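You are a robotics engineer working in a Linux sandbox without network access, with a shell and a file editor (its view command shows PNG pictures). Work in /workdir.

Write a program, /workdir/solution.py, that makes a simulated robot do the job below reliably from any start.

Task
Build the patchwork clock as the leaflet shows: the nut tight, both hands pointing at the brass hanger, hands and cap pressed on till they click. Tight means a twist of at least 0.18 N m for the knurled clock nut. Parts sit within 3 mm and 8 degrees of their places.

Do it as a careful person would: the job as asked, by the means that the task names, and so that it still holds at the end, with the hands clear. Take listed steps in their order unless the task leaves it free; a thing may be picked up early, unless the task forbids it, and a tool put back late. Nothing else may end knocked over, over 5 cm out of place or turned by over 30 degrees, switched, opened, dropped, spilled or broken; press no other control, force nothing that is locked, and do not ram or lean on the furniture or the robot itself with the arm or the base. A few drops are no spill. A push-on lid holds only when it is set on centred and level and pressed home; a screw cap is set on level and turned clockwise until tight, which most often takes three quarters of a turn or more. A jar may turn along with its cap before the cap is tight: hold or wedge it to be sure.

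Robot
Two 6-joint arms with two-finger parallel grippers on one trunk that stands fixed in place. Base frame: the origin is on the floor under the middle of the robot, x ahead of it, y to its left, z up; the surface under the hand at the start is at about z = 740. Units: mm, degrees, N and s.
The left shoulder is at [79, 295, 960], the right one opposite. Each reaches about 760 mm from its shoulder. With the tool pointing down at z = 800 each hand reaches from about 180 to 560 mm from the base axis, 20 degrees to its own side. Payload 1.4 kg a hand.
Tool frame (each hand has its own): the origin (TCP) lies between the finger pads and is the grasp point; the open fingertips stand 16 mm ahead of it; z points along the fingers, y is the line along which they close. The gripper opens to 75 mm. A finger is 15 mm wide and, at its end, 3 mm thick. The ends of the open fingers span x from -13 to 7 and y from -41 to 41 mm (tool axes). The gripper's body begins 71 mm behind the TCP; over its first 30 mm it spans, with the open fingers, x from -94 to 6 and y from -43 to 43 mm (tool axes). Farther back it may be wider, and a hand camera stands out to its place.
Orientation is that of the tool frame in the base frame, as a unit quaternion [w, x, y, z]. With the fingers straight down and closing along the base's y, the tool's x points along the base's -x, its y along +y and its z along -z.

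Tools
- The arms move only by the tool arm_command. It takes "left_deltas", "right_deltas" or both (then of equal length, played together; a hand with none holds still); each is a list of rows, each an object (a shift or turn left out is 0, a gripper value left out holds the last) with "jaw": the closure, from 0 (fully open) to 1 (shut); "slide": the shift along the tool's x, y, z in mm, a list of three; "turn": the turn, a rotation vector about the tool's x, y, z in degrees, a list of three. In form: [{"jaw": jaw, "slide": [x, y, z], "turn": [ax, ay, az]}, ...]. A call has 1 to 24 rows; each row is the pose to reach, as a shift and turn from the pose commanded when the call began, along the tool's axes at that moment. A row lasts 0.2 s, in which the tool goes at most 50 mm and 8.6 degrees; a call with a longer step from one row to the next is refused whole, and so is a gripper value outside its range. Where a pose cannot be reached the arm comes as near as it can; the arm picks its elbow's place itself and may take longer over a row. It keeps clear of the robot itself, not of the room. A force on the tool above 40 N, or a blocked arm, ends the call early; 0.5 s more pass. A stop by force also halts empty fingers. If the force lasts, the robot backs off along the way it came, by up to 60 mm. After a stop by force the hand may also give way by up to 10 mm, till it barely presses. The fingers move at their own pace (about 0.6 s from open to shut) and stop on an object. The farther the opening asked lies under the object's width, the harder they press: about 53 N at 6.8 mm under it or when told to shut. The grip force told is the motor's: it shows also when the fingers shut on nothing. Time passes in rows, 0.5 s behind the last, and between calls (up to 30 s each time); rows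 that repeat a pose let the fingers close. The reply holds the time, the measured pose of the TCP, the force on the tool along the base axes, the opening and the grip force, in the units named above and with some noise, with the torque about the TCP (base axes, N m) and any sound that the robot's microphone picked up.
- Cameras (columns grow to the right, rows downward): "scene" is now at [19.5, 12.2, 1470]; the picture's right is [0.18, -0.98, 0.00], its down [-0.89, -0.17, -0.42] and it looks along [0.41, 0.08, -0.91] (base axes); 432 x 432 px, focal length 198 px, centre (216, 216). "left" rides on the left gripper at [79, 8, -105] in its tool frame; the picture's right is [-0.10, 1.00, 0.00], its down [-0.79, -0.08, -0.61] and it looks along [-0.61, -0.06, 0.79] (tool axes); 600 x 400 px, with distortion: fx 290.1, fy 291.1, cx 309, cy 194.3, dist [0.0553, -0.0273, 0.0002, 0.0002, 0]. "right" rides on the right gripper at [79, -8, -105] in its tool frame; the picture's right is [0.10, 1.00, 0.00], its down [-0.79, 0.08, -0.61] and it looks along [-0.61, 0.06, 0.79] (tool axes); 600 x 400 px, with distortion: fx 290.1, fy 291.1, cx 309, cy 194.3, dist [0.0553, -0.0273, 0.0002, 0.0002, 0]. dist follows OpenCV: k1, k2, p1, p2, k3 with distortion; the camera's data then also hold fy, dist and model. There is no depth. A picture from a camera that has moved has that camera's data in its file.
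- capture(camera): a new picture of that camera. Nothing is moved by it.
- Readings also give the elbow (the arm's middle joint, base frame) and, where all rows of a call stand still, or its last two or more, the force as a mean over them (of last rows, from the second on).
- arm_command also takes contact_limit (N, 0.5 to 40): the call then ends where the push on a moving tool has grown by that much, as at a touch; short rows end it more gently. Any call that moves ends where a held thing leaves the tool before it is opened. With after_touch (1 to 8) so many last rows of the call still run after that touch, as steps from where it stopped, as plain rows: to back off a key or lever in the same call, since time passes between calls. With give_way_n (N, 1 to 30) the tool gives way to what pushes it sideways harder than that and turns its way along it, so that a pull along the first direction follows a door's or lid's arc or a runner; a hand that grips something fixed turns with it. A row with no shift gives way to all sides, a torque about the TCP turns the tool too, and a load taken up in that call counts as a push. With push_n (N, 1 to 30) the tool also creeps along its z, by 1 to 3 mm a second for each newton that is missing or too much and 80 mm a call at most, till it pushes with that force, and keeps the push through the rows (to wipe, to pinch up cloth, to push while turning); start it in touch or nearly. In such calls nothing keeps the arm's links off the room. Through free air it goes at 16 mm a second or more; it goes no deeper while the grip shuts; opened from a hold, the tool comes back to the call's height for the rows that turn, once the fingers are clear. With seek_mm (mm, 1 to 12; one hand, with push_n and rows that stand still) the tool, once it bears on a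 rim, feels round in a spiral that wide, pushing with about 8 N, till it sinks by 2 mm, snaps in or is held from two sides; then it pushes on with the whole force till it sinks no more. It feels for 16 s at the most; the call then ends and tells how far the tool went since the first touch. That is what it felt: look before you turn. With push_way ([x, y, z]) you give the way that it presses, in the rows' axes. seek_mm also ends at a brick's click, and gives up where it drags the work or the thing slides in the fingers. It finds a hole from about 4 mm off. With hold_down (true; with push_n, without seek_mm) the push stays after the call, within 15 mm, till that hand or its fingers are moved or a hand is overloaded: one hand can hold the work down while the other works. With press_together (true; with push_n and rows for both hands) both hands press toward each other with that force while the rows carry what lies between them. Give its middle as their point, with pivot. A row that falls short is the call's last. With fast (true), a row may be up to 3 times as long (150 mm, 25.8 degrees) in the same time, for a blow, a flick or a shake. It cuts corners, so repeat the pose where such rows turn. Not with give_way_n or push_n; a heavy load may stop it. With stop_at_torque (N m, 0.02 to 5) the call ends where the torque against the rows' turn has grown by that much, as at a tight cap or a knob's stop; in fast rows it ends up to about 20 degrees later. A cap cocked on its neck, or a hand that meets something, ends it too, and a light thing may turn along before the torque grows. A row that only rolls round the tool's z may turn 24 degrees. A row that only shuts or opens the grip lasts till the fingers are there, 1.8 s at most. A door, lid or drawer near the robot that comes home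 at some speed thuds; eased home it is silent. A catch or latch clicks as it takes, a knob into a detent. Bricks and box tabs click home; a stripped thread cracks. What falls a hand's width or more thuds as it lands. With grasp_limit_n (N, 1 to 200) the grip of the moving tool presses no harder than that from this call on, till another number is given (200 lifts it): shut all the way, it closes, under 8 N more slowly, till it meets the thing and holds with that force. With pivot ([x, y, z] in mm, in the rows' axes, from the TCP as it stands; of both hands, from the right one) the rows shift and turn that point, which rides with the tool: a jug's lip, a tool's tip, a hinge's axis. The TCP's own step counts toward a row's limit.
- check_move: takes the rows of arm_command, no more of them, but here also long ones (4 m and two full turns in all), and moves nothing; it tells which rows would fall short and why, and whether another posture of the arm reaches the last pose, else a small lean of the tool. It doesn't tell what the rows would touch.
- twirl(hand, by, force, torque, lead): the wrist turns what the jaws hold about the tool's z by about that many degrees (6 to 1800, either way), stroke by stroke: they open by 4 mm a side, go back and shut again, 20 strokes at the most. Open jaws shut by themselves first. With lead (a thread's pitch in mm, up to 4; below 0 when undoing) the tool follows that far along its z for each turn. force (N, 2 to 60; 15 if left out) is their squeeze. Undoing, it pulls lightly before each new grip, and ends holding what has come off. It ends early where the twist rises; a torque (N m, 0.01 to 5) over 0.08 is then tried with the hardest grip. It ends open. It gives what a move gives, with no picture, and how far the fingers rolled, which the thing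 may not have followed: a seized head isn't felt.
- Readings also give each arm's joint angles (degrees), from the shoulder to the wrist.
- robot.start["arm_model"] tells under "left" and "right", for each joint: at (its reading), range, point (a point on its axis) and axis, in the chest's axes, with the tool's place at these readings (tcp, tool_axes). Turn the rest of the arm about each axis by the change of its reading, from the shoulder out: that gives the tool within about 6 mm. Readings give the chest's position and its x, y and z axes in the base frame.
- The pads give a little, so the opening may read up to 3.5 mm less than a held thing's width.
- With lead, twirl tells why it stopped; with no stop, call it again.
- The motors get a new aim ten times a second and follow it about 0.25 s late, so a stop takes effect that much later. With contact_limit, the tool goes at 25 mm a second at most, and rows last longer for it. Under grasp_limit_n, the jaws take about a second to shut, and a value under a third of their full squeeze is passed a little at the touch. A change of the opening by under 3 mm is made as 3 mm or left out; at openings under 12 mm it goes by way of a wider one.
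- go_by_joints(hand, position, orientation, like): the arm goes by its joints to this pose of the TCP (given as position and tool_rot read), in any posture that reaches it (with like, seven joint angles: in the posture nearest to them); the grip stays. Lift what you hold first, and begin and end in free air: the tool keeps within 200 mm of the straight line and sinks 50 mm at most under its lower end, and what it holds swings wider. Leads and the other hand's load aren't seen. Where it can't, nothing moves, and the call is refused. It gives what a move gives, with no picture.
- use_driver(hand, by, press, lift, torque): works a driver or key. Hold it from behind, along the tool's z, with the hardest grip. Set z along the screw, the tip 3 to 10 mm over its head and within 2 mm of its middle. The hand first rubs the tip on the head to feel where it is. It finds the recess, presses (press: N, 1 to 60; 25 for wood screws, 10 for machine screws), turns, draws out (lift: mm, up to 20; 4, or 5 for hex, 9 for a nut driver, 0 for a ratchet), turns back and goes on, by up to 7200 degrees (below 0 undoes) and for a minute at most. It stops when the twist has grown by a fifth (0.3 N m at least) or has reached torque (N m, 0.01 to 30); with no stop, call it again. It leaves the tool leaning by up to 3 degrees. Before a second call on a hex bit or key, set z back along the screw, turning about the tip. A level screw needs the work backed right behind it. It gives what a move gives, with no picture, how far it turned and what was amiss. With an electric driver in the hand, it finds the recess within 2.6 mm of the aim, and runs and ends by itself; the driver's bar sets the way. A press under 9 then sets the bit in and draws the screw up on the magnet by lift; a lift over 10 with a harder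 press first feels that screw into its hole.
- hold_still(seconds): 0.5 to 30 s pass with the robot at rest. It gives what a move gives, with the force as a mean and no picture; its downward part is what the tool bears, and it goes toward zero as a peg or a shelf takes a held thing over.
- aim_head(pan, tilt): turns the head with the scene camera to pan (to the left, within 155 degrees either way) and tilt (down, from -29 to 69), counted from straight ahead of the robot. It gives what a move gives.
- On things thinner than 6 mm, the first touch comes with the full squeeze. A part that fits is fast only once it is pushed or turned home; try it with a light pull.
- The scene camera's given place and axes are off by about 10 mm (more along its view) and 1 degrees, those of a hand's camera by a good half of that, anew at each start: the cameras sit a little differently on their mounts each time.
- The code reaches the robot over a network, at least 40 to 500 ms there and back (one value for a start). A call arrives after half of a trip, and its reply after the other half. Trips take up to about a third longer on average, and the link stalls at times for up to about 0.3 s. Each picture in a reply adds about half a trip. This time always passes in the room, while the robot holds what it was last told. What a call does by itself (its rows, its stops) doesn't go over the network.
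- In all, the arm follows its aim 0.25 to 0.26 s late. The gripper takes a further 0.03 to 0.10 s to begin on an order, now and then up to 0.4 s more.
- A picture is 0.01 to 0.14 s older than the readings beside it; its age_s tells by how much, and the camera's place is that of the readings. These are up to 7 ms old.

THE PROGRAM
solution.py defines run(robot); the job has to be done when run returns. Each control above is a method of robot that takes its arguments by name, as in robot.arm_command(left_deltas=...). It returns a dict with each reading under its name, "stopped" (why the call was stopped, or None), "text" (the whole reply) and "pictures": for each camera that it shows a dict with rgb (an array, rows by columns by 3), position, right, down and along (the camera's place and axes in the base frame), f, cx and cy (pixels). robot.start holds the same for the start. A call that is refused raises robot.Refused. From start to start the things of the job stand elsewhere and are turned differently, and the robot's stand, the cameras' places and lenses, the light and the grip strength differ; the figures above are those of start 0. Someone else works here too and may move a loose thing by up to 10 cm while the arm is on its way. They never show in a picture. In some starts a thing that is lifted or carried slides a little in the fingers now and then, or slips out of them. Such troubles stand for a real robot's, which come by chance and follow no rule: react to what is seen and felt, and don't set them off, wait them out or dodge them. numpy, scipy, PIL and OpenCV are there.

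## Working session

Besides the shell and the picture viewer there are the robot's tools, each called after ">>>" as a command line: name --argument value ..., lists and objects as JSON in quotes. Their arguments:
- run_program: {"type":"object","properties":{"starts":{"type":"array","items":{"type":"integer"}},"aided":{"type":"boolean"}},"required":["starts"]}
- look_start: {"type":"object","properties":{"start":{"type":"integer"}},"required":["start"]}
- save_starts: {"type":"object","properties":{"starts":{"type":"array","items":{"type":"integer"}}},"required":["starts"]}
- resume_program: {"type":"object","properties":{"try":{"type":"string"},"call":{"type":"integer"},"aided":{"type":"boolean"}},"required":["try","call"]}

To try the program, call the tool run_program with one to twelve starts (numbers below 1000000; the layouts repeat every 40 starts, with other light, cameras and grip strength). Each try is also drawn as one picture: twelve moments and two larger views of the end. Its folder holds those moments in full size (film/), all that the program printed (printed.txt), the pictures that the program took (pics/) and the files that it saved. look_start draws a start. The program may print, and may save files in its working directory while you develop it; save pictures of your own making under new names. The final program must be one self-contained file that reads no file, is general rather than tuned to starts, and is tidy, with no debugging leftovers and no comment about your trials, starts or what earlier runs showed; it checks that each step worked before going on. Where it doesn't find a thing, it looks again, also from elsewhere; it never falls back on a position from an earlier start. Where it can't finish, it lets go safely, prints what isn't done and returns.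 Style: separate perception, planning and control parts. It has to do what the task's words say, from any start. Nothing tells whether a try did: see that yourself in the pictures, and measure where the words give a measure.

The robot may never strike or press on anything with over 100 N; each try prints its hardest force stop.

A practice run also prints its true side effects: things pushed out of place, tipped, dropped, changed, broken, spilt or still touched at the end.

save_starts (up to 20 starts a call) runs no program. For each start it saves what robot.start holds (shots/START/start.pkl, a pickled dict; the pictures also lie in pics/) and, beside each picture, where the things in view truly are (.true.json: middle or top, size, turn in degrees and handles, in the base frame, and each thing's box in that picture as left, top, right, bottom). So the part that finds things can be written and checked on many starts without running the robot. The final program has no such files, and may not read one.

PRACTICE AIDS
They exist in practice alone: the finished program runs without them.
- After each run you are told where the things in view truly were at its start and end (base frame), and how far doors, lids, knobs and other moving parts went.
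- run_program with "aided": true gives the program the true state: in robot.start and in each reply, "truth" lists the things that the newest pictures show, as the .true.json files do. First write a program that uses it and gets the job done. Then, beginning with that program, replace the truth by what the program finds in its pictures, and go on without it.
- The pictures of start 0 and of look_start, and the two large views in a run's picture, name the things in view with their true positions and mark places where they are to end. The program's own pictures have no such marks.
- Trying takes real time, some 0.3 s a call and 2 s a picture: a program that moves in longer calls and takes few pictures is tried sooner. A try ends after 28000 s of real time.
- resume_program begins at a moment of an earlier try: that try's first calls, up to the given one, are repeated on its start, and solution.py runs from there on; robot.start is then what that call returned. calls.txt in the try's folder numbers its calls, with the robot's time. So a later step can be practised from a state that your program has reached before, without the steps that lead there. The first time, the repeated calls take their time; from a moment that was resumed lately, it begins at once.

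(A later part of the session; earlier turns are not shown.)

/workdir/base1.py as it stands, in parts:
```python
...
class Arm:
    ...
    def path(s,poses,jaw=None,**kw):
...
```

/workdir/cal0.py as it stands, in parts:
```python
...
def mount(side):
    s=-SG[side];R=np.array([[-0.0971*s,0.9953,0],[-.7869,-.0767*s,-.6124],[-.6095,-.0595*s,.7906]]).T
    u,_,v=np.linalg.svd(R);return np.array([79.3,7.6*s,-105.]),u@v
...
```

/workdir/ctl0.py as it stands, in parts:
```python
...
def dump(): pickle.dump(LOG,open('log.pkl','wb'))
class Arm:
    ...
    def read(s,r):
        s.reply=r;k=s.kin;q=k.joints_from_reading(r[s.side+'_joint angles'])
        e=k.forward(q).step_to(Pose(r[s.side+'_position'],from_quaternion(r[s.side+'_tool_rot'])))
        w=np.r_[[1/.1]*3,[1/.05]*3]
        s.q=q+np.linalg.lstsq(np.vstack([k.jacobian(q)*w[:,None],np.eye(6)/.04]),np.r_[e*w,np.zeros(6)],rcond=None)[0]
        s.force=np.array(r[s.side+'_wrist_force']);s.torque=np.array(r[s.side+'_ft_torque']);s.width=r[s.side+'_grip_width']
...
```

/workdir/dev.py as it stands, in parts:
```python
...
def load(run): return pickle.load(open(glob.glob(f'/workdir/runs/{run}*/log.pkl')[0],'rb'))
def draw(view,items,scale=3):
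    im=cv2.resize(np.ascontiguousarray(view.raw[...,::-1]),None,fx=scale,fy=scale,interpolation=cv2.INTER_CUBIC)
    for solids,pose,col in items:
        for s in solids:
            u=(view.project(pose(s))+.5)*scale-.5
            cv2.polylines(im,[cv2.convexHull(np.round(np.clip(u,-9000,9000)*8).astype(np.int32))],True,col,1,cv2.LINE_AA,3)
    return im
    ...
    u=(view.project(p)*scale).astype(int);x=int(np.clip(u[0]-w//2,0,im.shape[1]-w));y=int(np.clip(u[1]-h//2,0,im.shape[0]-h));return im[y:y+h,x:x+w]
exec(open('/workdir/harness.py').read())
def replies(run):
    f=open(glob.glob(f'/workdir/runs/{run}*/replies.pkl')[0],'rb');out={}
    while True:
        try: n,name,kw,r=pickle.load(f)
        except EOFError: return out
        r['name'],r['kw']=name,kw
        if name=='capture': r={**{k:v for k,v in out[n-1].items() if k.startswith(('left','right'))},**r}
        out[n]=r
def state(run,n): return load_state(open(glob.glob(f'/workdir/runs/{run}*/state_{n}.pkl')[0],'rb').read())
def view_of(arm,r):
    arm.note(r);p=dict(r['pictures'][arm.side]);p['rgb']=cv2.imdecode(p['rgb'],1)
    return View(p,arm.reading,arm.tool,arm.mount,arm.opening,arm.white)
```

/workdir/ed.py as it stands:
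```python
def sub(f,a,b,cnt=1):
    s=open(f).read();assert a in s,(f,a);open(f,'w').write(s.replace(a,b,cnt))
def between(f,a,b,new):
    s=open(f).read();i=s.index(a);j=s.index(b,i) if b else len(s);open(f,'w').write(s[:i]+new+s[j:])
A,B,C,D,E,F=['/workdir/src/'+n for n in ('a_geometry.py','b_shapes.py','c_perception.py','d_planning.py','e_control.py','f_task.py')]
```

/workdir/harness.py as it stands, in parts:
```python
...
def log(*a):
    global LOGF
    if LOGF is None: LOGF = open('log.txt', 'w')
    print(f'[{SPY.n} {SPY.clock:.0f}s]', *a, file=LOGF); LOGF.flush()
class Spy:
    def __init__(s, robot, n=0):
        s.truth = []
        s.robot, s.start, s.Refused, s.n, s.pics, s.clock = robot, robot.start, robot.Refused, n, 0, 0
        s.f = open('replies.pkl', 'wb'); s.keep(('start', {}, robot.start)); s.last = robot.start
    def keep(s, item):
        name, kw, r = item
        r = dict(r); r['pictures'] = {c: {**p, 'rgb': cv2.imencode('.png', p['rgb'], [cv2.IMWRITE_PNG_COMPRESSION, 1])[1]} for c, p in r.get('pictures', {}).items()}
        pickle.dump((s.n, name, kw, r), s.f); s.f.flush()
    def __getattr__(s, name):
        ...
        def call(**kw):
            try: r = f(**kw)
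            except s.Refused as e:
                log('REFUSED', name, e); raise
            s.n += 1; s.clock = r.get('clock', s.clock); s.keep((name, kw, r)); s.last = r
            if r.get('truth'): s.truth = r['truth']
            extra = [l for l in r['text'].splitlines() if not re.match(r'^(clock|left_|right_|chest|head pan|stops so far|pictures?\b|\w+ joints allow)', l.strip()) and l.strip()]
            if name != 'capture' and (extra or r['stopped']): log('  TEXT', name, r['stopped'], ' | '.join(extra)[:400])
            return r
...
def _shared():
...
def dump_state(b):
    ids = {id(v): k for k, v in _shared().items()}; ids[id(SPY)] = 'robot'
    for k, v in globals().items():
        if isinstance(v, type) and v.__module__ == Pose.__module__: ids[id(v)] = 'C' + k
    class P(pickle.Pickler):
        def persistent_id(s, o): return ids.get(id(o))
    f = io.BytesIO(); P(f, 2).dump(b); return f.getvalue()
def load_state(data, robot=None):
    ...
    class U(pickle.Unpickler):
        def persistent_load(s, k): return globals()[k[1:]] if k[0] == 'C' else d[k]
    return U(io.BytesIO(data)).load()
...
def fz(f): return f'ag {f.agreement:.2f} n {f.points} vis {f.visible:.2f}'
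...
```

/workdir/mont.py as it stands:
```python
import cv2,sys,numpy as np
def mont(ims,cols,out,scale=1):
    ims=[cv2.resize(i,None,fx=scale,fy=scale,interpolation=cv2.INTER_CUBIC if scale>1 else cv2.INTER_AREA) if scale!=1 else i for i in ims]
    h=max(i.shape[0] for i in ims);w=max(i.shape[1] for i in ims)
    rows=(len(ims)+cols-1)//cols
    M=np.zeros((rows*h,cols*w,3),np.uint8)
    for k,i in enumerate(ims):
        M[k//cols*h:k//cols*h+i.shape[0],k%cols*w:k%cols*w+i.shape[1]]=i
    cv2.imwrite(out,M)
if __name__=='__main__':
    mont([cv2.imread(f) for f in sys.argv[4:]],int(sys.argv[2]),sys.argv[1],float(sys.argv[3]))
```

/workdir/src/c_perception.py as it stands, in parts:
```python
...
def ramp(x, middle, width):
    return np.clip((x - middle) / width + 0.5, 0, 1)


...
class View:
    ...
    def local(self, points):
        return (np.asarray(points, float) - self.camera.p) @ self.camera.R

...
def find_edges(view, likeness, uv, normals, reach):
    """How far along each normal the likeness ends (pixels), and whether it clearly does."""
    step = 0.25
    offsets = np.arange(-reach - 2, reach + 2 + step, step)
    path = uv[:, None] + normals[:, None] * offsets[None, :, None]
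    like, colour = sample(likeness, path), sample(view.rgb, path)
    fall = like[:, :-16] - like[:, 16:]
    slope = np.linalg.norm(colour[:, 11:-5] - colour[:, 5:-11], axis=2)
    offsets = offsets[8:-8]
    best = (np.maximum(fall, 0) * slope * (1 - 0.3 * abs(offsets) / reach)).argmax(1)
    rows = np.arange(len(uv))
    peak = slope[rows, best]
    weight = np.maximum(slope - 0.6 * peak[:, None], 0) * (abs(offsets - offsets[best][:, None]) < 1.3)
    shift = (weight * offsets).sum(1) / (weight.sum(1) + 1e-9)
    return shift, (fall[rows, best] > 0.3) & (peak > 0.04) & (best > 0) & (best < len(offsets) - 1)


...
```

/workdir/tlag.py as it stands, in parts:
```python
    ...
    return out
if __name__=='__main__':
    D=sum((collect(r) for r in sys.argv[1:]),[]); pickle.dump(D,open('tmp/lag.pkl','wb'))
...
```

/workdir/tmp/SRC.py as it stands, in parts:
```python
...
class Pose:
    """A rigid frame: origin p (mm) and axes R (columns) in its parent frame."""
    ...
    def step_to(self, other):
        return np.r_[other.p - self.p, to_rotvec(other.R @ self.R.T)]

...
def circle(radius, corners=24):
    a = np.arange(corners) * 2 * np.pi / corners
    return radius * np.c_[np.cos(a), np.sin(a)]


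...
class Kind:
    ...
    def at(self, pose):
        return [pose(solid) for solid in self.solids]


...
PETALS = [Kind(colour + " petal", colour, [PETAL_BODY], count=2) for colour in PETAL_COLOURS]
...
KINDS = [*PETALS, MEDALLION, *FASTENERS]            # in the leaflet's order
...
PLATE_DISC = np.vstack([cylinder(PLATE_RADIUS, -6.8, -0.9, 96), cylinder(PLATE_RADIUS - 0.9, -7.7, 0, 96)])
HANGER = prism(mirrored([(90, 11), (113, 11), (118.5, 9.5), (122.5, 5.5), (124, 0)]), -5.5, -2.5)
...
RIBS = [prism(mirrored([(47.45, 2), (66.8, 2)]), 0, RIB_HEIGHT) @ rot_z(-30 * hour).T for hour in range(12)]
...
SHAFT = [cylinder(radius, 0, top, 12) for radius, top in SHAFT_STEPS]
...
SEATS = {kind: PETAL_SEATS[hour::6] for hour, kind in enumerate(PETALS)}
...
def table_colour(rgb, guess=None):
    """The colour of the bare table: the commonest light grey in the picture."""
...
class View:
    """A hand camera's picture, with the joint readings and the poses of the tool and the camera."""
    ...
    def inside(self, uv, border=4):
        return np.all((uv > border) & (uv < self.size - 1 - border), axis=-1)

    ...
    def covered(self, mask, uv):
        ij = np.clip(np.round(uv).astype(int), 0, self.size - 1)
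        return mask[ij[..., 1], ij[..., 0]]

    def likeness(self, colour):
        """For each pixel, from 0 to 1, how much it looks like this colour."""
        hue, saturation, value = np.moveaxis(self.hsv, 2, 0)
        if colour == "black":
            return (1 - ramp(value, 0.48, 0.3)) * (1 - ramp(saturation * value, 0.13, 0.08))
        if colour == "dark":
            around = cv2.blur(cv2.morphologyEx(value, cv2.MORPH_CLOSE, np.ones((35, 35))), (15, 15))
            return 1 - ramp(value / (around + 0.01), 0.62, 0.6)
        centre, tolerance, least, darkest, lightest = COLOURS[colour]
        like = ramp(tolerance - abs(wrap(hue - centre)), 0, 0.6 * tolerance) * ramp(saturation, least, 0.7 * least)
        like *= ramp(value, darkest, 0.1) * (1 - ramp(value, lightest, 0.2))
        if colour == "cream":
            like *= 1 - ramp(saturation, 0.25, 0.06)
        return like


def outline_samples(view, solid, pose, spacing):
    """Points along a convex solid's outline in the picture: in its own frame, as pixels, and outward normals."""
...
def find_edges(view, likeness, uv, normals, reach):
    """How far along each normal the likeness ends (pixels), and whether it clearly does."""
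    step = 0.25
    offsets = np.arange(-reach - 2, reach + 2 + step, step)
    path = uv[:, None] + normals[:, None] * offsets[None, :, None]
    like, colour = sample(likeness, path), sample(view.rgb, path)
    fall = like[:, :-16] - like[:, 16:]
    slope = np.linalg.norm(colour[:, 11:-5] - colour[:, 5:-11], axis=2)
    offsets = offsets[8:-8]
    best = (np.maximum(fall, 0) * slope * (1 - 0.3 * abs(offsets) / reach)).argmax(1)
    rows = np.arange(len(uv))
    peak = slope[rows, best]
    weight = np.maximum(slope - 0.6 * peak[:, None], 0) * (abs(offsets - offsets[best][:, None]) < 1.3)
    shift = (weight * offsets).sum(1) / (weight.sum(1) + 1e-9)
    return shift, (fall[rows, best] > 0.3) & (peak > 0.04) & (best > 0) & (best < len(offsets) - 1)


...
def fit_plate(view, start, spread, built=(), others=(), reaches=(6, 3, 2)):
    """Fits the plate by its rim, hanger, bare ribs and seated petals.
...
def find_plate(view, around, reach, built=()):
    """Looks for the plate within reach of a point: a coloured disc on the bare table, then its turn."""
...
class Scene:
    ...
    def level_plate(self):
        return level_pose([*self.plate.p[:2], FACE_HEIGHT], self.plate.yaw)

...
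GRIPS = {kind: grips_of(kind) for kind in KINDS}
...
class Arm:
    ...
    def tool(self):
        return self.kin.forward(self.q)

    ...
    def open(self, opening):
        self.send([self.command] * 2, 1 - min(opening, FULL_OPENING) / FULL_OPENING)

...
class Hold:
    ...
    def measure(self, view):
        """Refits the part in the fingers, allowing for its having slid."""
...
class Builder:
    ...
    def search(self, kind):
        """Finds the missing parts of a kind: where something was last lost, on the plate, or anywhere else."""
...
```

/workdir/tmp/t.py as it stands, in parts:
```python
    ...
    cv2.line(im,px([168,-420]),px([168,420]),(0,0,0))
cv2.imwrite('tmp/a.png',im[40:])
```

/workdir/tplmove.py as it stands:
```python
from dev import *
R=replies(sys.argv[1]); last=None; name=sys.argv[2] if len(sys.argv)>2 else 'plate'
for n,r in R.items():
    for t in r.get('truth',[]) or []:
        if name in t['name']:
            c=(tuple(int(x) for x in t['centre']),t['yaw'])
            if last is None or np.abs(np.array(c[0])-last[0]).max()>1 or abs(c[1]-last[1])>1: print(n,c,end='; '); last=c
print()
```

```bash
cd /workdir; for s in 0 1 2 17; do ls -l --time-style=full-iso runs/033_start$s/log.txt runs/033_start$s/film.png| head -2 | awk '{print $7}' | tail -1; done; W=150 ./lg 033_start0 "PLAN|TROUBLE|SEATED|TWIST|GRIP|TEXT|EXP|SLIDE" 0 480 | sed 's/the commanded pose.*//' | head -90
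```

```text
02:11:19.837516343
01:20:53.269652263
01:16:53.597663026
05:08:43.925038329
[68 154s] PLAN (red petal, left, lean, 20, exact, True, cramp 0, from, [336.01, 214.82, 740. ], to, [438.12, 112.55, 763.5 ], seat, q, [-21., 22., 44.
[96 223s] SEATED True
[96 223s] SLIDE_PLATE
[109 250s] PLAN (red petal, right, lean, 20, exact, True, cramp 0, from, [ 470.13, -248.09, 740. ], to, [350., 0., 740.], RELAY, q, [ 7., 37., 18., 15
[132 299s] PLAN (red petal, left, lean, 20, exact, True, cramp 0, from, [347.95, -0.54, 740. ], to, [528.54, 111.55, 763.5 ], seat, q, [-46., 38., 17.
[164 361s] SEATED True
[164 361s] PLAN (medallion, left, lean, 5, exact, True, cramp 0, from, [422.48, 287.45, 740. ], to, [474.77, 111.08, 775.5 ], seat, q, [-2., 40., 14.,
[202 433s] PLAN (nut, left, lean, 5, exact, True, cramp 0, from, [453.7 , 370.66, 740. ], to, [473.9 , 112.48, 783.5 ], seat, q, [10., 47., 1., 37., 0
[232 486s] TWIST -40 8 J6 defl 0.94 T [0.12 0.12 0.09] F [ 7.74 -3.32 6.12] w 22.6 at [-1.38 -1.86 24.47]
[246 515s] GRIP [-0.16 0.21 22.47] yaw 1.6 [([476.0, 129.0, 777.0], -86.0, 0, ([461.0, 128.0, 793.0], -163.0, 0]
[249 526s] TWIST -180 14.0 J6 defl 0.61 T [0.02 0.28 0.07] F [ 5.45 -2.55 11.64] w 24.2 at [-2.81 -4.58 20.57]
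[259 546s] GRIP [ 0.45 0.16 22.49] yaw 1.9 [([476.0, 128.0, 777.0], -86.0, 0, ([461.0, 128.0, 792.0], 16.0, 0]
[262 556s] TWIST -180 14.0 J6 defl 0.40 T [0.16 0.36 0.09] F [ 6.98 -3.28 11.64] w 24.3 at [-2.29 -5.57 20.4 ]
[274 580s] GRIP [-0.77 -0.65 22.95] yaw 1.9 [([476.0, 129.0, 777.0], -86.0, 0, ([461.0, 128.0, 792.0], -164.0, 0]
[277 590s] TWIST -180 14.0 J6 defl 0.40 T [0.23 0.33 0.1 ] F [ 5.91 -3.45 11.86] w 24.5 at [-0.49 -1.87 20.43]
[284 604s] GRIP [-0.04 -0.34 21.54] yaw 1.9 [([476.0, 128.0, 777.0], -86.0, 0, ([461.0, 127.0, 791.0], 16.0, 0]
[287 615s] TWIST -180 14.0 J6 defl 0.66 T [0.35 0.76 0.13] F [ 7.24 -4.25 11.73] w 24.5 at [-0.54 -2.78 20.04]
[295 631s] GRIP [ 0.53 0.1 23.13] yaw 2.0 [([476.0, 128.0, 777.0], -86.0, 0, ([461.0, 127.0, 791.0], -164.0, 0]
[298 641s] TWIST -180 14.0 J6 defl 0.05 T [0.18 0.18 0.06] F [ 5.64 -4.11 11.05] w 24.6 at [-0.12 -3.09 20.53]
[306 657s] GRIP [-0.29 -0.32 22.66] yaw 2.1 [([476.0, 129.0, 777.0], -86.0, 0, ([461.0, 128.0, 791.0], 16.0, 0]
[309 667s] TWIST -180 14.0 J6 defl -0.02 T [0.34 0.47 0.07] F [ 7.21 -4.48 10.83] w 24.8 at [-0.02 -1.86 20.14]
[319 687s] GRIP [ 0.31 -0.33 23.26] yaw 2.0 [([476.0, 129.0, 777.0], -86.0, 0, ([461.0, 128.0, 790.0], -165.0, 0]
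[322 697s] TWIST -180 14.0 J6 defl -0.24 T [0.26 0.3 0.1 ] F [ 6.1 -4.56 10.54] w 24.8 at [ 0.19 -2.63 20.01]
[330 713s] GRIP [-0.01 -0.17 23.2 ] yaw 1.8 [([476.0, 129.0, 777.0], -86.0, 0, ([461.0, 128.0, 790.0], 14.0, 0]
[333 723s] TWIST -180 14.0 J6 defl -0.28 T [0.31 0.4 0.11] F [ 6.52 -4.64 9.85] w 25.0 at [-0.67 -2.56 19.98]
[349 755s] GRIP [ 0.24 -1.83 24.44] yaw 2.0 [([476.0, 129.0, 777.0], -86.0, 0, ([461.0, 128.0, 789.0], -167.0, 0]
[352 764s] TWIST -180 14.0 J6 defl -0.13 T [0.11 0.05 0.09] F [ 5. -3.59 10.37] w 25.0 at [-0.42 -1.9 20.46]
[367 795s] GRIP [ 0.16 -0.09 24.44] yaw 1.9 [([476.0, 129.0, 777.0], -86.0, 0, ([461.0, 128.0, 789.0], 11.0, 0]
[370 804s] TWIST -180 14.0 J6 defl -0.33 T [0.15 0.13 0.11] F [ 5.55 -4.05 10.25] w 24.6 at [-1.07 -1.19 20.86]
[386 842s] TROUBLE in grip_nut the fingers missed the nut
[395 861s] SEATED False
[395 861s] SEATED False
[395 861s] SEATED True
[395 861s] SEATED True
[405 885s] GRIP [-0.28 -0.18 21.63] yaw 4.0 [([472.0, 126.0, 777.0], -84.0, 0, ([457.0, 125.0, 789.0], -151.0, 0]
[408 898s] TWIST -180 14.0 J6 defl 0.46 T [0.06 0.44 0.11] F [ 6.2 -3.51 12.73] w 23.7 at [-2.51 -3.97 19.71]
[419 920s] GRIP [-0.54 -0.32 23.65] yaw 4.2 [([472.0, 126.0, 777.0], -84.0, 0, ([457.0, 125.0, 788.0], 32.0, 0]
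[422 931s] TWIST -180 14.0 J6 defl 1.00 T [-0.07 0.17 0.17] F [ 5.34 -2.91 12.22] w 22.7 at [-2.35 -4.14 20.73]
[433 953s] GRIP [-0.18 0.43 21.42] yaw 4.1 [([472.0, 126.0, 777.0], -84.0, 0, ([457.0, 125.0, 788.0], -137.0, 0]
[435 956s] TEXT arm_command stopped in row 4 (left hand: the torque grew by the amount asked; 
[435 956s] TROUBLE in twist the left arm stopped: stopped in row 4 (left hand: the torque grew by the amount asked; 
[438 959s] EXP start 1.2 [([472.0, 126.0, 777.0], -83.0, 0, ([457.0, 124.0, 788.0], -149.0, 0]
[439 961s] TWIST -10 14 J6 defl 1.45 T [-0.31 -0.48 0.32] F [-7.42 3.1 14.21] w 22.6 at [ 0.97 -0.09 21.4 ]
[440 961s] EXP -0.2 [([472.0, 126.0, 777.0], -83.0, 0, ([457.0, 124.0, 788.0], -157.0, 0]
[447 972s] GRIP [-0.79 -0.62 22.55] yaw 5.7 [([472.0, 126.0, 777.0], -83.0, 0, ([457.0, 124.0, 788.0], -158.0, 0]
[449 975s] TEXT arm_command stopped in row 3 (left hand: the torque grew by the amount asked; 
[449 975s] TROUBLE in twist the left arm stopped: stopped in row 3 (left hand: the torque grew by the amount asked; 
[452 977s] EXP start -0.3 [([472.0, 126.0, 777.0], -83.0, 0, ([457.0, 124.0, 788.0], -160.0, 0]
[453 979s] TWIST -10 14 J6 defl 1.82 T [-0.01 -0.13 0.3 ] F [-5.61 1.12 14.47] w 24.2 at [ 0.08 -0.83 22.61]
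[454 979s] EXP -0.3 [([472.0, 126.0, 777.0], -83.0, 0, ([457.0, 124.0, 788.0], -168.0, 0]
[462 992s] GRIP [-0.28 -0.18 21.45] yaw 5.6 [([472.0, 126.0, 777.0], -83.0, 0, ([457.0, 124.0, 788.0], -168.0, 0]
[464 995s] TEXT arm_command stopped in row 3 (left hand: the torque grew by the amount asked; 
[464 995s] TROUBLE in twist the left arm stopped: stopped in row 3 (left hand: the torque grew by the amount asked; 
[467 998s] EXP start -0.2 [([472.0, 126.0, 777.0], -83.0, 0, ([457.0, 124.0, 788.0], -170.0, 0]
[468 1000s] TWIST -10 14 J6 defl 2.41 T [-0.01 -0.14 0.39] F [-5.74 2.4 14.41] w 24.0 at [ 0.2 0.06 21.67]
[469 1000s] EXP -0.2 [([472.0, 126.0, 777.0], -83.0, 0, ([457.0, 124.0, 788.0], -177.0, 0]
[475 1008s] GRIP [ 0.18 -0.21 21.55] yaw 5.6 [([472.0, 126.0, 777.0], -83.0, 0, ([457.0, 124.0, 788.0], -178.0, 0]
[477 1011s] TEXT arm_command stopped in row 4 (left hand: the torque grew by the amount asked; 
[477 1011s] TROUBLE in twist the left arm stopped: stopped in row 4 (left hand: the torque grew by the amount asked; 
[480 1014s] EXP start -0.6 [([472.0, 126.0, 777.0], -83.0, 0, ([457.0, 124.0, 788.0], 172.0, 0]
```

```bash
cd /workdir; W=150 ./lg 033_start0 "TWIST -10|EXP -|EXP [0-9]|crack|sound" 480 900 | awk '/TWIST/{printf "%s J6 %s Tz %s | ",$1,$8,$12} /EXP/{print $4,$8,$13,$14}' | head -40; python tplmove.py 033_start0 | cut -c1-700; grep -o "sound[^|]*" runs/033_start*/log.txt | sort | uniq -c | sort -rn | head; tail -5 runs/033_start0/printed.txt; grep -il "nut" runs/033_start0/*.txt runs/033_start0/*.json
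```

```text
[481 J6 3.26 Tz 0.57] | -0.3 -83.0, 166.0, 0]
[494 J6 3.98 Tz 0.66] | -0.4 -83.0, 161.0, 0]
[508 J6 -0.02 Tz 0. | -0.1 -83.0, 160.0, 0]
[525 J6 -0.05 Tz 0.01] | 0.0 -83.0, 161.0, 0]
[538 J6 0.41 Tz 0. | -0.1 -83.0, 161.0, 0]
[552 J6 0.22 Tz -0.01] | -0.2 -83.0, 161.0, 0]
[565 J6 1.79 Tz -0.17 | -0.3 -81.0, 163.0, 0]
[580 J6 4.23 Tz 0.6 | -0.2 -81.0, 159.0, 0]
[593 J6 0.66 Tz -0.05 | -0.1 -79.0, 161.0, 0]
[612 J6 1.67 Tz 0.16] | -0.4 -79.0, 78.0, 0]
[627 J6 6.14 Tz 0.91] | -0.4 -77.0, 80.0, 0]
[657 J6 5.50 Tz 0.93] | -0.5 -77.0, 80.0, 0]
[673 J6 5.57 Tz -0.27 | -0.4 -77.0, 79.0, 0]
[692 J6 5.22 Tz 0.96] | -0.4 -77.0, 79.0, 0]
[712 J6 5.33 Tz 0.95] | -0.5 -77.0, 79.0, 0]
[731 J6 5.27 Tz 0.87] | -0.4 -77.0, 79.0, 0]
[747 J6 5.40 Tz -0.21 | -0.6 -77.0, 78.0, 0]
[760 J6 5.22 Tz -0.2 | -0.4 -77.0, 78.0, 0]
[774 J6 5.27 Tz -0.2 | -0.5 -78.0, 77.0, 0]
[787 J6 5.58 Tz -0.03 | -0.4 -78.0, 77.0, 0]
[801 J6 5.27 Tz -0.12 | -0.4 -78.0, 76.0, 0]
[817 J6 5.22 Tz -0.18 | -0.4 -79.0, 76.0, 0]
[834 J6 5.53 Tz -0.17 | -0.6 -79.0, 75.0, 0]
[847 J6 5.25 Tz 0.87] | -0.5 -79.0, 75.0, 0]
[865 J6 5.92 Tz 0.93] | -0.5 -79.0, 75.0, 0]
[878 J6 5.32 Tz -0.11 | -0.6 -79.0, 74.0, 0]
[892 J6 5.32 Tz 0.89] | -0.5 -79.0, 74.0, 0]
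0 ((495, 125, 777), -90.0); 104 ((478, 126, 778), -87.0); 227 ((477, 128, 777), -86.0); 286 ((476, 128, 779), -86.0); 289 ((476, 128, 777), -86.0); 386 ((473, 126, 780), -84.0); 387 ((472, 126, 777), -84.0); 561 ((471, 126, 777), -82.0); 590 ((472, 126, 777), -79.0); 615 ((474, 129, 777), -77.0); 741 ((472, 130, 777), -77.0); 804 ((472, 131, 777), -79.0); 882 ((473, 129, 777), -79.0); 945 ((475, 129, 777), -76.0); 1018 ((473, 130, 777), -76.0); 1047 ((474, 130, 777), -74.0); 1113 ((472, 131, 777), -73.0); 1211 ((474, 130, 777), -71.0); 1240 ((474, 131, 777), -69.0); 1271 ((474, 131, 777), -67.0); 1424 ((472, 132, 777), -67.0); 1540 ((443, 76, 778), -67.0); 
the nut does not go tight; trying again
something is in the way of the left hand; trying again
the nut does not go tight; trying again
gave up the nut does not go tight
calls 1547 clock 2550.5 cpu 77
runs/033_start0/log.txt
runs/033_start0/printed.txtgrep: runs/033_start0/*.json: No such file or directory
```

```bash
cd /workdir; W=190 ./lg 033_start1 "PLAN|TROUBLE|SEATED|on seat|fit plate" 120 200 | cut -c1-220 | head -20; echo; W=190 ./lg 033_start2 "PLAN|TROUBLE|SEATED|on seat|fit plate|SLIDE|STRAY" 60 240 | head -50
```

```text
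[124 284s] fit plate ag 0.74 n 355 vis 0.55
[124 284s] SEATED True
[124 284s] PLAN (yellow petal, right, lean, 20, exact, True, cramp 0, from, [ 532.01, -382.62, 740. ], to, [430.66, -36.06, 763.5 ], seat, q, [ -8., 57., -20., 51., -20., 82.], [ 34., 42., 2
[142 329s] fit plate ag 0.53 n 231 vis 0.51
[142 329s] on seat [ 2.25 3.53 25.96] rv[ 0.18 -0.34 -0.06] TRUE [ 2.9 3.8 24. ] -0 tilt 0
[145 334s] fit plate ag 0.76 n 344 vis 0.50
[145 334s] on seat [ 1.88 3.12 12.77] rv[1.33 0.55 0.59] TRUE [ 2. 3.4 12. ] -0 tilt 1
[147 336s] fit plate ag 0.42 n 194 vis 0.51
[147 336s] fit plate ag 0.42 n 192 vis 0.51
[147 336s] TROUBLE in sight_plate the plate is not where it was
[167 387s] fit plate ag 0.90 n 203 vis 0.78
[167 387s] fit plate ag 0.91 n 368 vis 0.77
[167 387s] fit plate ag 0.90 n 364 vis 0.78
[167 387s] fit plate ag 0.90 n 203 vis 0.78
[167 387s] SEATED True
[167 387s] fit plate ag 0.90 n 203 vis 0.78
[167 387s] SEATED True
[175 409s] PLAN (yellow petal, right, lean, 20, exact, True, cramp 0, from, [ 533.35, -386.62, 740. ], to, [429.52, -38.92, 763.5 ], seat, q, [ -8., 57., -21., 51., -20., 82.], [ 34., 42., 3
[191 446s] fit plate ag 0.44 n 192 vis 0.53
[191 446s] TROUBLE in sight_plate the plate is not where it was

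[67 159s] PLAN (red petal, left, lean, 20, exact, True, cramp 0, from, [290.07, 235.74, 740. ], to, [324.87, 50.6 , 763.5 ], seat, q, [-11., 15., 54., 18., -20., 81.], [-40., 29., 25., 26., 
[81 204s] fit plate ag 0.80 n 364 vis 0.66
[81 204s] on seat [ 5.47 -3.91 21.55] rv[-0.44 -0.02 0.26] TRUE [ 6. -3.6 21. ] -0 tilt 2
[84 208s] fit plate ag 0.81 n 398 vis 0.67
[84 208s] on seat [ 0.48 -0.41 5.54] rv[-0.84 -0.06 0.2 ] TRUE [ 0.3 -0.6 5. ] -1 tilt 2
[91 219s] fit plate ag 0.76 n 371 vis 0.67
[91 219s] SEATED True
[91 219s] PLAN (red petal, left, lean, 20, exact, True, cramp 0, from, [357.66, 185.86, 740. ], to, [433.3 , 24.28, 763.5 ], seat, q, [ -25., 30., 29., 35., 19., -104.], [-34., 48., -9., 43.
[94 229s] TROUBLE in sight_part the red petal is no longer there
[101 247s] STRAYS red petal []
[109 267s] STRAYS red petal [([ 346.78, -388.16, 742.53], 3, -35]
[109 267s] PLAN (red petal, right, lean, 20, exact, True, cramp 0, from, [ 346.78, -388.16, 740. ], to, [433.3 , 24.28, 763.5 ], seat, q, [-21., 24., 40., 21., 19., -75.], [ 39., 51., -15., 
[113 279s] TROUBLE in sight_part the red petal is no longer there
[119 294s] STRAYS red petal [([ 313.19, -449.43, 739.28], 4, -38]
[119 294s] PLAN (red petal, right, lean, 25, exact, True, cramp 0, from, [ 313.19, -449.43, 740. ], to, [ 450., -140., 740.], RELAY, q, [-24., 28., 35., 34., -24., 106.], [ 27., 47., -2., 48
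[140 340s] PLAN (red petal, right, lean, 20, exact, True, cramp 0, from, [ 446.36, -139.61, 740. ], to, [433.3 , 24.28, 763.5 ], seat, q, [ 20., 45., 2., 43., 20., -90.], [ 39., 51., -15., 3
[155 372s] fit plate ag 0.03 n 16 vis 0.58
[155 372s] TROUBLE in sight_plate the plate is not where it was
[176 423s] fit plate ag 0.91 n 320 vis 0.67
[176 423s] fit plate ag 0.04 n 16 vis 0.80
[176 423s] fit plate ag 0.94 n 238 vis 0.87
[176 423s] fit plate ag 0.08 n 17 vis 0.87
[176 423s] fit plate ag 0.09 n 23 vis 0.88
[176 423s] fit plate ag 0.85 n 330 vis 0.81
[176 423s] fit plate ag 0.06 n 22 vis 0.82
[176 423s] fit plate ag 0.91 n 320 vis 0.67
[176 423s] SEATED True
[184 447s] STRAYS red petal [([ 442.16, -143.01, 738.96], 3, 20, ([353.03, 1.34, 763.83], 2, 162]
[184 447s] PLAN (red petal, right, lean, 20, exact, True, cramp 0, from, [ 442.16, -143.01, 740. ], to, [429.58, 34.58, 763.5 ], seat, q, [ 20., 44., 4., 42., 20., -91.], [ 41., 52., -16., 3
[202 486s] fit plate ag 0.03 n 13 vis 0.57
[202 486s] TROUBLE in sight_plate the plate is not where it was
[223 537s] fit plate ag 0.92 n 333 vis 0.70
[223 537s] fit plate ag 0.05 n 19 vis 0.83
[223 537s] fit plate ag 0.94 n 237 vis 0.88
[223 537s] fit plate ag 0.08 n 18 vis 0.86
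[223 537s] fit plate ag 0.12 n 29 vis 0.88
[223 537s] fit plate ag 0.86 n 328 vis 0.78
[223 537s] fit plate ag 0.05 n 18 vis 0.85
[223 537s] fit plate ag 0.92 n 335 vis 0.70
[223 537s] SEATED True
[231 562s] STRAYS red petal [([ 438.07, -146.86, 737.97], 3, 20, ([352.58, 10.09, 763.67], 2, 163]
[231 562s] PLAN (red petal, right, lean, 20, exact, True, cramp 0, from, [ 438.07, -146.86, 740. ], to, [428.17, 45.28, 763.5 ], seat, q, [ 19., 43., 5., 42., 20., -91.], [ 42., 53., -19., 4
```

```bash
cd /workdir; cat > tpl.py <<'EOF'
"""tpl.py run state call : the plate fit with its matched points"""
from dev import *
run,c,n=sys.argv[1],int(sys.argv[2]),int(sys.argv[3])
R=replies(run); b=state(run,c); a=[x for x in b.arms if x.side in R[n]['pictures']][0]; s=b.scene
v=view_of(a,R[n]); others=[]
if b.hold and a.opening<62: b.hold.measure(v); others=b.hold.kind.at(v.tool@b.hold.pose)
rec=[]; mo=match_outlines
def match_outlines(view,fa,pose,reach):
    rec[:]=[fa(pose),pose]; return mo(view,fa,pose,reach)
import dev; dev.match_outlines=match_outlines
f=fit_plate(v,s.level_plate,[5,5,4,.5,.5,1.5],s.built,others,(12,6,3,2)); print(fz(f), s.level_plate.step_to(f.pose))
im=draw(v,[],2)
for ft in rec[0]:
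    p,uv,nm=outline_samples(v,ft.solid,f.pose,ft.spacing); keep=v.inside(uv)&~v.covered(ft.hidden,uv)
    if not keep.any(): continue
    sh,cl=find_edges(v,ft.likeness,uv[keep],nm[keep],2)
    for u,x,c_ in zip(uv[keep],sh,cl): cv2.circle(im,tuple((u*2+.5).astype(int)),2,(0,255,0) if c_ and abs(x)<.9 else (0,200,255) if c_ else (255,0,255),-1)
cv2.imwrite('tmp/a.png',im[:int(sys.argv[4]) if len(sys.argv)>4 else 560])
print('white',a.white,'level',table_colour(v.raw,a.white))
EOF
ls runs/033_start1 | grep state | sort -t_ -k2 -n | head -8 | xargs;  ls runs/033_start2 | grep state | sort -t_ -k2 -n | head -8 | xargs; python tpl.py 033_start1 140 147
```

```text
state_71.pkl state_82.pkl state_95.pkl state_108.pkl state_124.pkl state_138.pkl state_175.pkl state_187.pkl
state_67.pkl state_79.pkl state_91.pkl state_109.pkl state_119.pkl state_140.pkl state_153.pkl state_184.pklTraceback (most recent call last):
  File "/workdir/tpl.py", line 4, in <module>
    R=replies(run); b=state(run,c); a=[x for x in b.arms if x.side in R[n]['pictures']][0]; s=b.scene
                      ~~~~~^^^^^^^
  File "/workdir/dev.py", line 26, in state
    def state(run,n): return load_state(open(glob.glob(f'/workdir/runs/{run}*/state_{n}.pkl')[0],'rb').read())
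                                             ~~~~~~~~~~~~~~~~~~~~~~~~~~~~~~~~~~~~~~~~~~~~~~~~^^^
IndexError: list index out of range
```

```bash
cd /workdir; cat >> dev.py <<'EOF'
import os,re as _re
def checkpoints(run): return sorted(int(_re.search(r'\d+',f)[0]) for f in os.listdir(glob.glob(f'/workdir/runs/{run}*')[0]) if f.startswith('state'))
def state_before(run,n): return state(run,max(c for c in checkpoints(run) if c<=n))
EOF
sed -i 's/run,c,n=sys.argv\[1\],int(sys.argv\[2\]),int(sys.argv\[3\])/run,n=sys.argv[1],int(sys.argv[2])/; s/b=state(run,c)/b=state_before(run,n)/; s/int(sys.argv\[4\]) if len(sys.argv)>4/int(sys.argv[3]) if len(sys.argv)>3/' tpl.py; python tpl.py 033_start1 147
```

```text
ag 0.41 n 184 vis 0.51 [-1.22 -1.33 -0.35  1.19  0.04  0.68]
white [227.  218.  205.5] level [235. 226. 211.]
```

View /workdir/tmp/a.png

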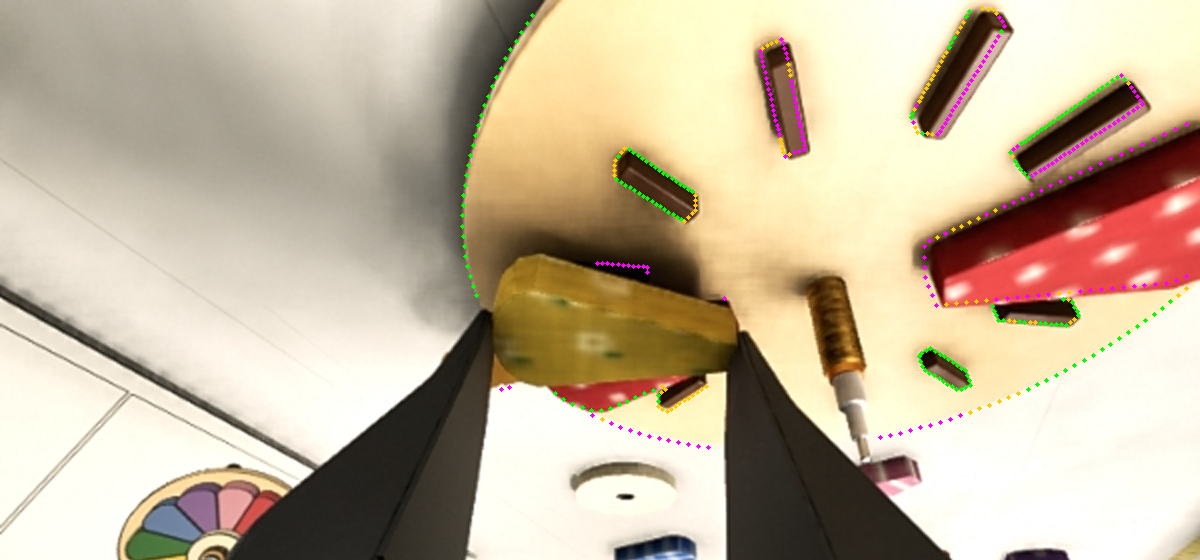

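```bash
cd /workdir; cat > tbench.py <<'EOF'
"""pickles (run, call, view inputs, plate, built, hold) for the plate fits of some runs"""
from dev import *
import re
def cases(run,limit=40,hi=10**9):
    R=replies(run); d=glob.glob(f'runs/{run}*')[0]; L=open(d+'/log.txt').read()
    ns=sorted({int(m) for m in re.findall(r'^\[(\d+) \d+s\]\s+on seat',L,re.M)}); ns=[n for n in ns if n<hi]
    for n in ns[::max(1,len(ns)//limit)]:
        b=state_before(run,n)
        if not b.hold or R[n]['name']!='capture': continue
        a=b.hold.arm; v=view_of(a,R[n]); s=b.scene
        try: b.hold.measure(v)
        except Trouble: continue
        g=find_plate(v,s.plate.p,40,s.built); others=b.hold.kind.at(v.tool@b.hold.pose)
        yield dict(run=run,n=n,pic=v.picture,reading=v.reading,tool=(v.tool.p,v.tool.R),mount=(a.mount.p,a.mount.R),opening=v.opening,white=a.white,
                   plate=(s.level_plate.p,s.level_plate.R),built=[(KINDS.index(k),[i for i,x in enumerate(SEATS[k]) if x is st][0]) for k,st in s.built],others=others,
                   kind=KINDS.index(b.hold.kind),held=(b.hold.expected.p,b.hold.expected.R))
def loadb():
    for c in pickle.load(open('tmp/bench.pkl','rb')):
        c['v']=View(c['pic'],c['reading'],Pose(*c['tool']),Pose(*c['mount']),c['opening'],c['white']); c['built']=[(KINDS[k],SEATS[KINDS[k]][i]) for k,i in c['built']]; c['plate']=Pose(*c['plate']); c['kind']=KINDS[c['kind']]; c['held']=Pose(*c['held']); yield c
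if __name__=='__main__':
    C=[]
    for run,l,hi in (('033_start0',8,9999),('033_start1',14,9999),('033_start2',3,9999),('032_start1',3,9999),('033_start17',30,1800),('028',6,9999)): C+=list(cases(run,l,hi))
    pickle.dump(C,open('tmp/bench.pkl','wb')); print(len(C))
EOF
time python tbench.py
cat > tb2.py <<'EOF'
from tbench import *
last=None
for c in loadb():
    f=fit_plate(c['v'],c['plate'],[5,5,4,.5,.5,1.5],c['built'],c['others'],(12,6,3,2))
    if c['run']!=last: print('\n'+c['run'],end=': '); last=c['run']
    print('%d:%.0f'%(c['n'],f.agreement*100),end=' ')
print()
EOF
python tb2.py; python - <<'EOF'
import sys; sys.path.insert(0,'/workdir')
from ed import *
sub(C,"best = (np.maximum(fall, 0) * slope * (1 - 0.3 * abs(offsets) / reach)).argmax(1)","best = (np.maximum(fall, 0) * slope * (1.1 - like[:, 16:]) ** 2 * (1 - 0.3 * abs(offsets) / reach)).argmax(1)")
sub(C,"0.62, 0.6)","0.68, 0.55)")
EOF
python tb2.py
```

```text
Traceback (most recent call last):
  File "/workdir/tbench.py", line 22, in <module>
    for run,l,hi in (('033_start0',8,9999),('033_start1',14,9999),('033_start2',3,9999),('032_start1',3,9999),('033_start17',30,1800),('028',6,9999)): C+=list(cases(run,l,hi))
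                                                                                                                                                          ~~~~^^^^^^^^^^^^^^^^^
  File "/workdir/tbench.py", line 8, in cases
    b=state_before(run,n)
  File "/workdir/dev.py", line 32, in state_before
    def state_before(run,n): return state(run,max(c for c in checkpoints(run) if c<=n))
                                    ~~~~~^^^^^^^^^^^^^^^^^^^^^^^^^^^^^^^^^^^^^^^^^^^^^^
  File "/workdir/dev.py", line 26, in state
    def state(run,n): return load_state(open(glob.glob(f'/workdir/runs/{run}*/state_{n}.pkl')[0],'rb').read())
                             ~~~~~~~~~~^^^^^^^^^^^^^^^^^^^^^^^^^^^^^^^^^^^^^^^^^^^^^^^^^^^^^^^^^^^^^^^^^^^^^^^
  File "<string>", line 54, in load_state
  File "<string>", line 53, in persistent_load
KeyError: 'G1_93'

real	0m19.864s
user	0m17.917s
sys	0m2.145s
Traceback (most recent call last):
  File "/workdir/tb2.py", line 3, in <module>
    for c in loadb():
             ~~~~~^^
  File "/workdir/tbench.py", line 18, in loadb
    for c in pickle.load(open('tmp/bench.pkl','rb')):
                         ~~~~^^^^^^^^^^^^^^^^^^^^^^
FileNotFoundError: [Errno 2] No such file or directory: 'tmp/bench.pkl'
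Traceback (most recent call last):
  File "/workdir/tb2.py", line 3, in <module>
    for c in loadb():
             ~~~~~^^
  File "/workdir/tbench.py", line 18, in loadb
    for c in pickle.load(open('tmp/bench.pkl','rb')):
                         ~~~~^^^^^^^^^^^^^^^^^^^^^^
FileNotFoundError: [Errno 2] No such file or directory: 'tmp/bench.pkl'
```

```bash
cd /workdir; python - <<'EOF'
import sys; sys.path.insert(0,'/workdir')
from ed import *
H='/workdir/harness.py'
sub(H,"ids = {id(v): k for k, v in _shared().items()}","ids = {id(v): k for k, v in _shared().items() if k[0] not in 'GP'}")
sub(H,"else d[k]","else d.get(k, GRIPS[PETALS[0]][0])")
sub(H,"            try: r = f(**kw)\n","            if s.n > s.limit: raise RuntimeError('call limit')\n            try: r = f(**kw)\n")
sub(H,"        s.truth = []\n","        s.truth = []; s.limit = globals().get('LIMIT', 1300)\n")
EOF
python tbench.py; python tb2.py; cp src/c_perception.py tmp/c_new.py;  sed -i 's/ \* (1.1 - like\[:, 16:\]) \*\* 2//; s/0.68, 0.55)/0.62, 0.6)/' src/c_perception.py; python tb2.py; cp tmp/c_new.py src/c_perception.py
```

```text
62

033_start0: 86:87 152:80 157:84 185:92 190:92 219:88 223:89 228:88 
033_start1: 85:87 88:91 111:67 114:75 116:77 118:75 142:70 145:73 277:76 280:74 
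033_start2: 81:74 84:77 
032_start1: 87:85 90:91 92:91 
033_start17: 106:95 111:95 157:87 185:82 190:85 240:72 245:82 269:81 273:80 360:82 364:80 397:76 402:77 423:35 470:72 524:73 528:72 532:70 536:71 540:71 544:74 548:71 552:71 556:71 560:70 564:71 568:74 618:72 623:73 627:74 650:78 715:78 719:74 723:75 
028: 261:71 264:71 266:71 428:74 431:78 

033_start0: 86:92 152:84 157:87 185:94 190:94 219:92 223:92 228:92 
033_start1: 85:88 88:92 111:72 114:78 116:79 118:78 142:52 145:76 277:75 280:78 
033_start2: 81:80 84:81 
032_start1: 87:87 90:91 92:92 
033_start17: 106:97 111:98 157:92 185:88 190:86 240:79 245:85 269:84 273:84 360:81 364:80 397:77 402:77 423:37 470:74 524:72 528:71 532:69 536:70 540:70 544:72 548:71 552:71 556:71 560:70 564:70 568:73 618:73 623:74 627:74 650:80 715:78 719:74 723:76 
028: 261:73 264:73 266:74 428:77 431:80 
```

```bash
cd /workdir; sed -i 's/\\s+on seat/\\s+(?:on seat|TROUBLE in sight_plate)/; s/(.033_start1.,14,9999)/("033_start1",30,9999)/; s/(.033_start17.,30,1800)/("033_start17",14,800)/' tbench.py; python tbench.py; cat > tb3.py <<'EOF'
from tbench import *
import dev
C=list(loadb()); src=open('src/c_perception.py').read()
def trial(*subs):
    s=src
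    for a,b in subs: assert a in s; s=s.replace(a,b)
    exec(s,dev.__dict__)
    r=[]
    for c in C:
        c['v'].__class__=dev.View
        r.append(dev.fit_plate(c['v'],c['plate'],[5,5,4,.5,.5,1.5],c['built'],c['others'],(12,6,3,2)).agreement*100)
    r=np.array(r); print([b for a,b in subs],'mean %.1f'%r[r>25].mean(),[(C[i]['n'],round(r[i])) for i in np.argsort(r)[:12] if r[i]>15])
W="(1.1 - like[:, 16:]) ** 2"; Rm="0.68, 0.55)"
trial()
trial((Rm,"0.62, 0.6)"))
trial((Rm,"0.62, 0.6)"),(W,"1"))
trial((Rm,"0.62, 0.6)"),(W,"(1.2 - ramp(like[:, 16:], 0.4, 0.4))"))
trial((Rm,"0.6, 0.7)"))
trial((Rm,"0.55, 0.7)"))
trial((Rm,"0.62, 0.6)"),("> 0.3) & (peak","> 0.22) & (peak"))
EOF
python tb3.py
```

```text
52
[] mean 77.5 [(240, 61), (111, 67), (147, 70), (121, 70), (142, 70), (558, 70), (542, 70), (264, 71), (191, 71), (266, 71)]
['0.62, 0.6)'] mean 79.2 [(147, 67), (191, 69), (240, 69), (142, 70), (558, 70), (542, 70), (550, 71), (111, 71), (534, 71), (266, 72)]
['0.62, 0.6)', '1'] mean 75.6 [(147, 41), (191, 44), (330, 44), (282, 46), (234, 47), (373, 47), (142, 52), (240, 68), (558, 70), (542, 71)]
['0.62, 0.6)', '(1.2 - ramp(like[:, 16:], 0.4, 0.4))'] mean 77.0 [(147, 40), (234, 44), (191, 44), (240, 67), (142, 69), (558, 70), (111, 70), (542, 70), (550, 71), (534, 72)]
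['0.6, 0.7)'] mean 79.7 [(191, 66), (147, 67), (240, 68), (558, 69), (550, 69), (542, 70), (534, 70), (621, 71), (566, 71), (142, 72)]
['0.55, 0.7)'] mean 78.2 [(147, 40), (191, 45), (234, 47), (373, 61), (142, 67), (550, 69), (558, 69), (240, 70), (542, 70), (534, 71)]
['0.62, 0.6)', '> 0.22) & (peak'] mean 81.1 [(147, 70), (240, 71), (558, 71), (542, 71), (191, 72), (550, 72), (566, 73), (266, 73), (534, 73), (261, 73)]
```

```bash
cd /workdir; sed -i 's/0.68, 0.55)/0.62, 0.6)/; s/> 0.3) & (peak/> 0.24) \& (peak/' src/c_perception.py; python tplmove.py 033_start2; ./lg 033_start2 "offsets|part |  plate" 0 160 | head -30;  python - <<'EOF'
import sys; sys.path.insert(0,'/workdir')
from dev import *
R=replies('033_start2'); ims=[]
for n in (81,94,155,176):
    b=state_before('033_start2',n); a=[x for x in b.arms if x.side in R[n]['pictures']][0]; v=view_of(a,R[n]); s=b.scene
    ims.append(draw(v,[([PLATE_DISC,HANGER,*RIBS,*SHAFT],s.level_plate,(0,0,255))]+[(p.kind.solids,p.pose,(255,0,0)) for p in s.loose if v.local(p.pose.p)[2]>30],1)[...,::-1].copy())
mont(ims,2,'tmp/a.png',1)
EOF
```

```text
0 ((312, 87, 777), 87.0); 54 ((352, 34, 777), 79.0); 154 ((349, 39, 777), 81.0); 201 ((348, 48, 777), 81.0); 245 ((346, 58, 777), 81.0); 291 ((345, 68, 777), 81.0); 
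[67 159s] offsets [[ 0.7 , 0.62, -0.89, -0.78, 2.56, 4.24], [-9.04, 0.74, -0.34, 1.56, 0.24, -4.91]] plate [377.34 40.11 763.5 ] 168.699462806202
[67 159s] part cap [ 474.53 -313.03 740. ] 0
[67 159s] part pink petal [ 560.07 -235.03 740. ] 115
[67 159s] part yellow petal [545.47 50.26 740. ] -27
[67 159s] part purple petal [405.67 259.08 740. ] -17
[67 159s] part nut [505.99 -47.79 740. ] 0
[67 159s] part purple petal [ 593.83 -330.39 740. ] -128
[67 159s] part red petal [290.07 235.74 740. ] 178
[67 159s] part green petal [ 270.06 -129.19 740. ] -76
[67 159s] part green petal [257.2 -85.4 740. ] -69
[67 159s] part blue petal [ 361.2 -107.57 740. ] -11
[67 159s] part yellow petal [502.98 125.24 740. ] -19
[67 159s] part blue petal [563.06 275.48 740. ] 117
[67 159s] part medallion [602.88 381.22 740. ] 0
[67 159s] part red petal [357.66 185.86 740. ] 169
[67 159s] part minute hand [ 382.51 -282.46 740. ] 31
[67 159s] part pink petal [384.24 261.16 740. ] -76
[67 159s] part hour hand [ 389.4 -215.85 740. ] 39
[81 204s] plate [ 2.88 -4.71 0.99 -0.36 -0.06 -0.03]
[84 208s] plate [ 0.45 0.94 -0.43 -0.05 0.05 0.08]
[91 219s] plate [ 0.07 -2.06 1.49 -0.17 0.01 0.49]
[94 229s] TROUBLE in sight_part the red petal is no longer there
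[113 279s] TROUBLE in sight_part the red petal is no longer there
```

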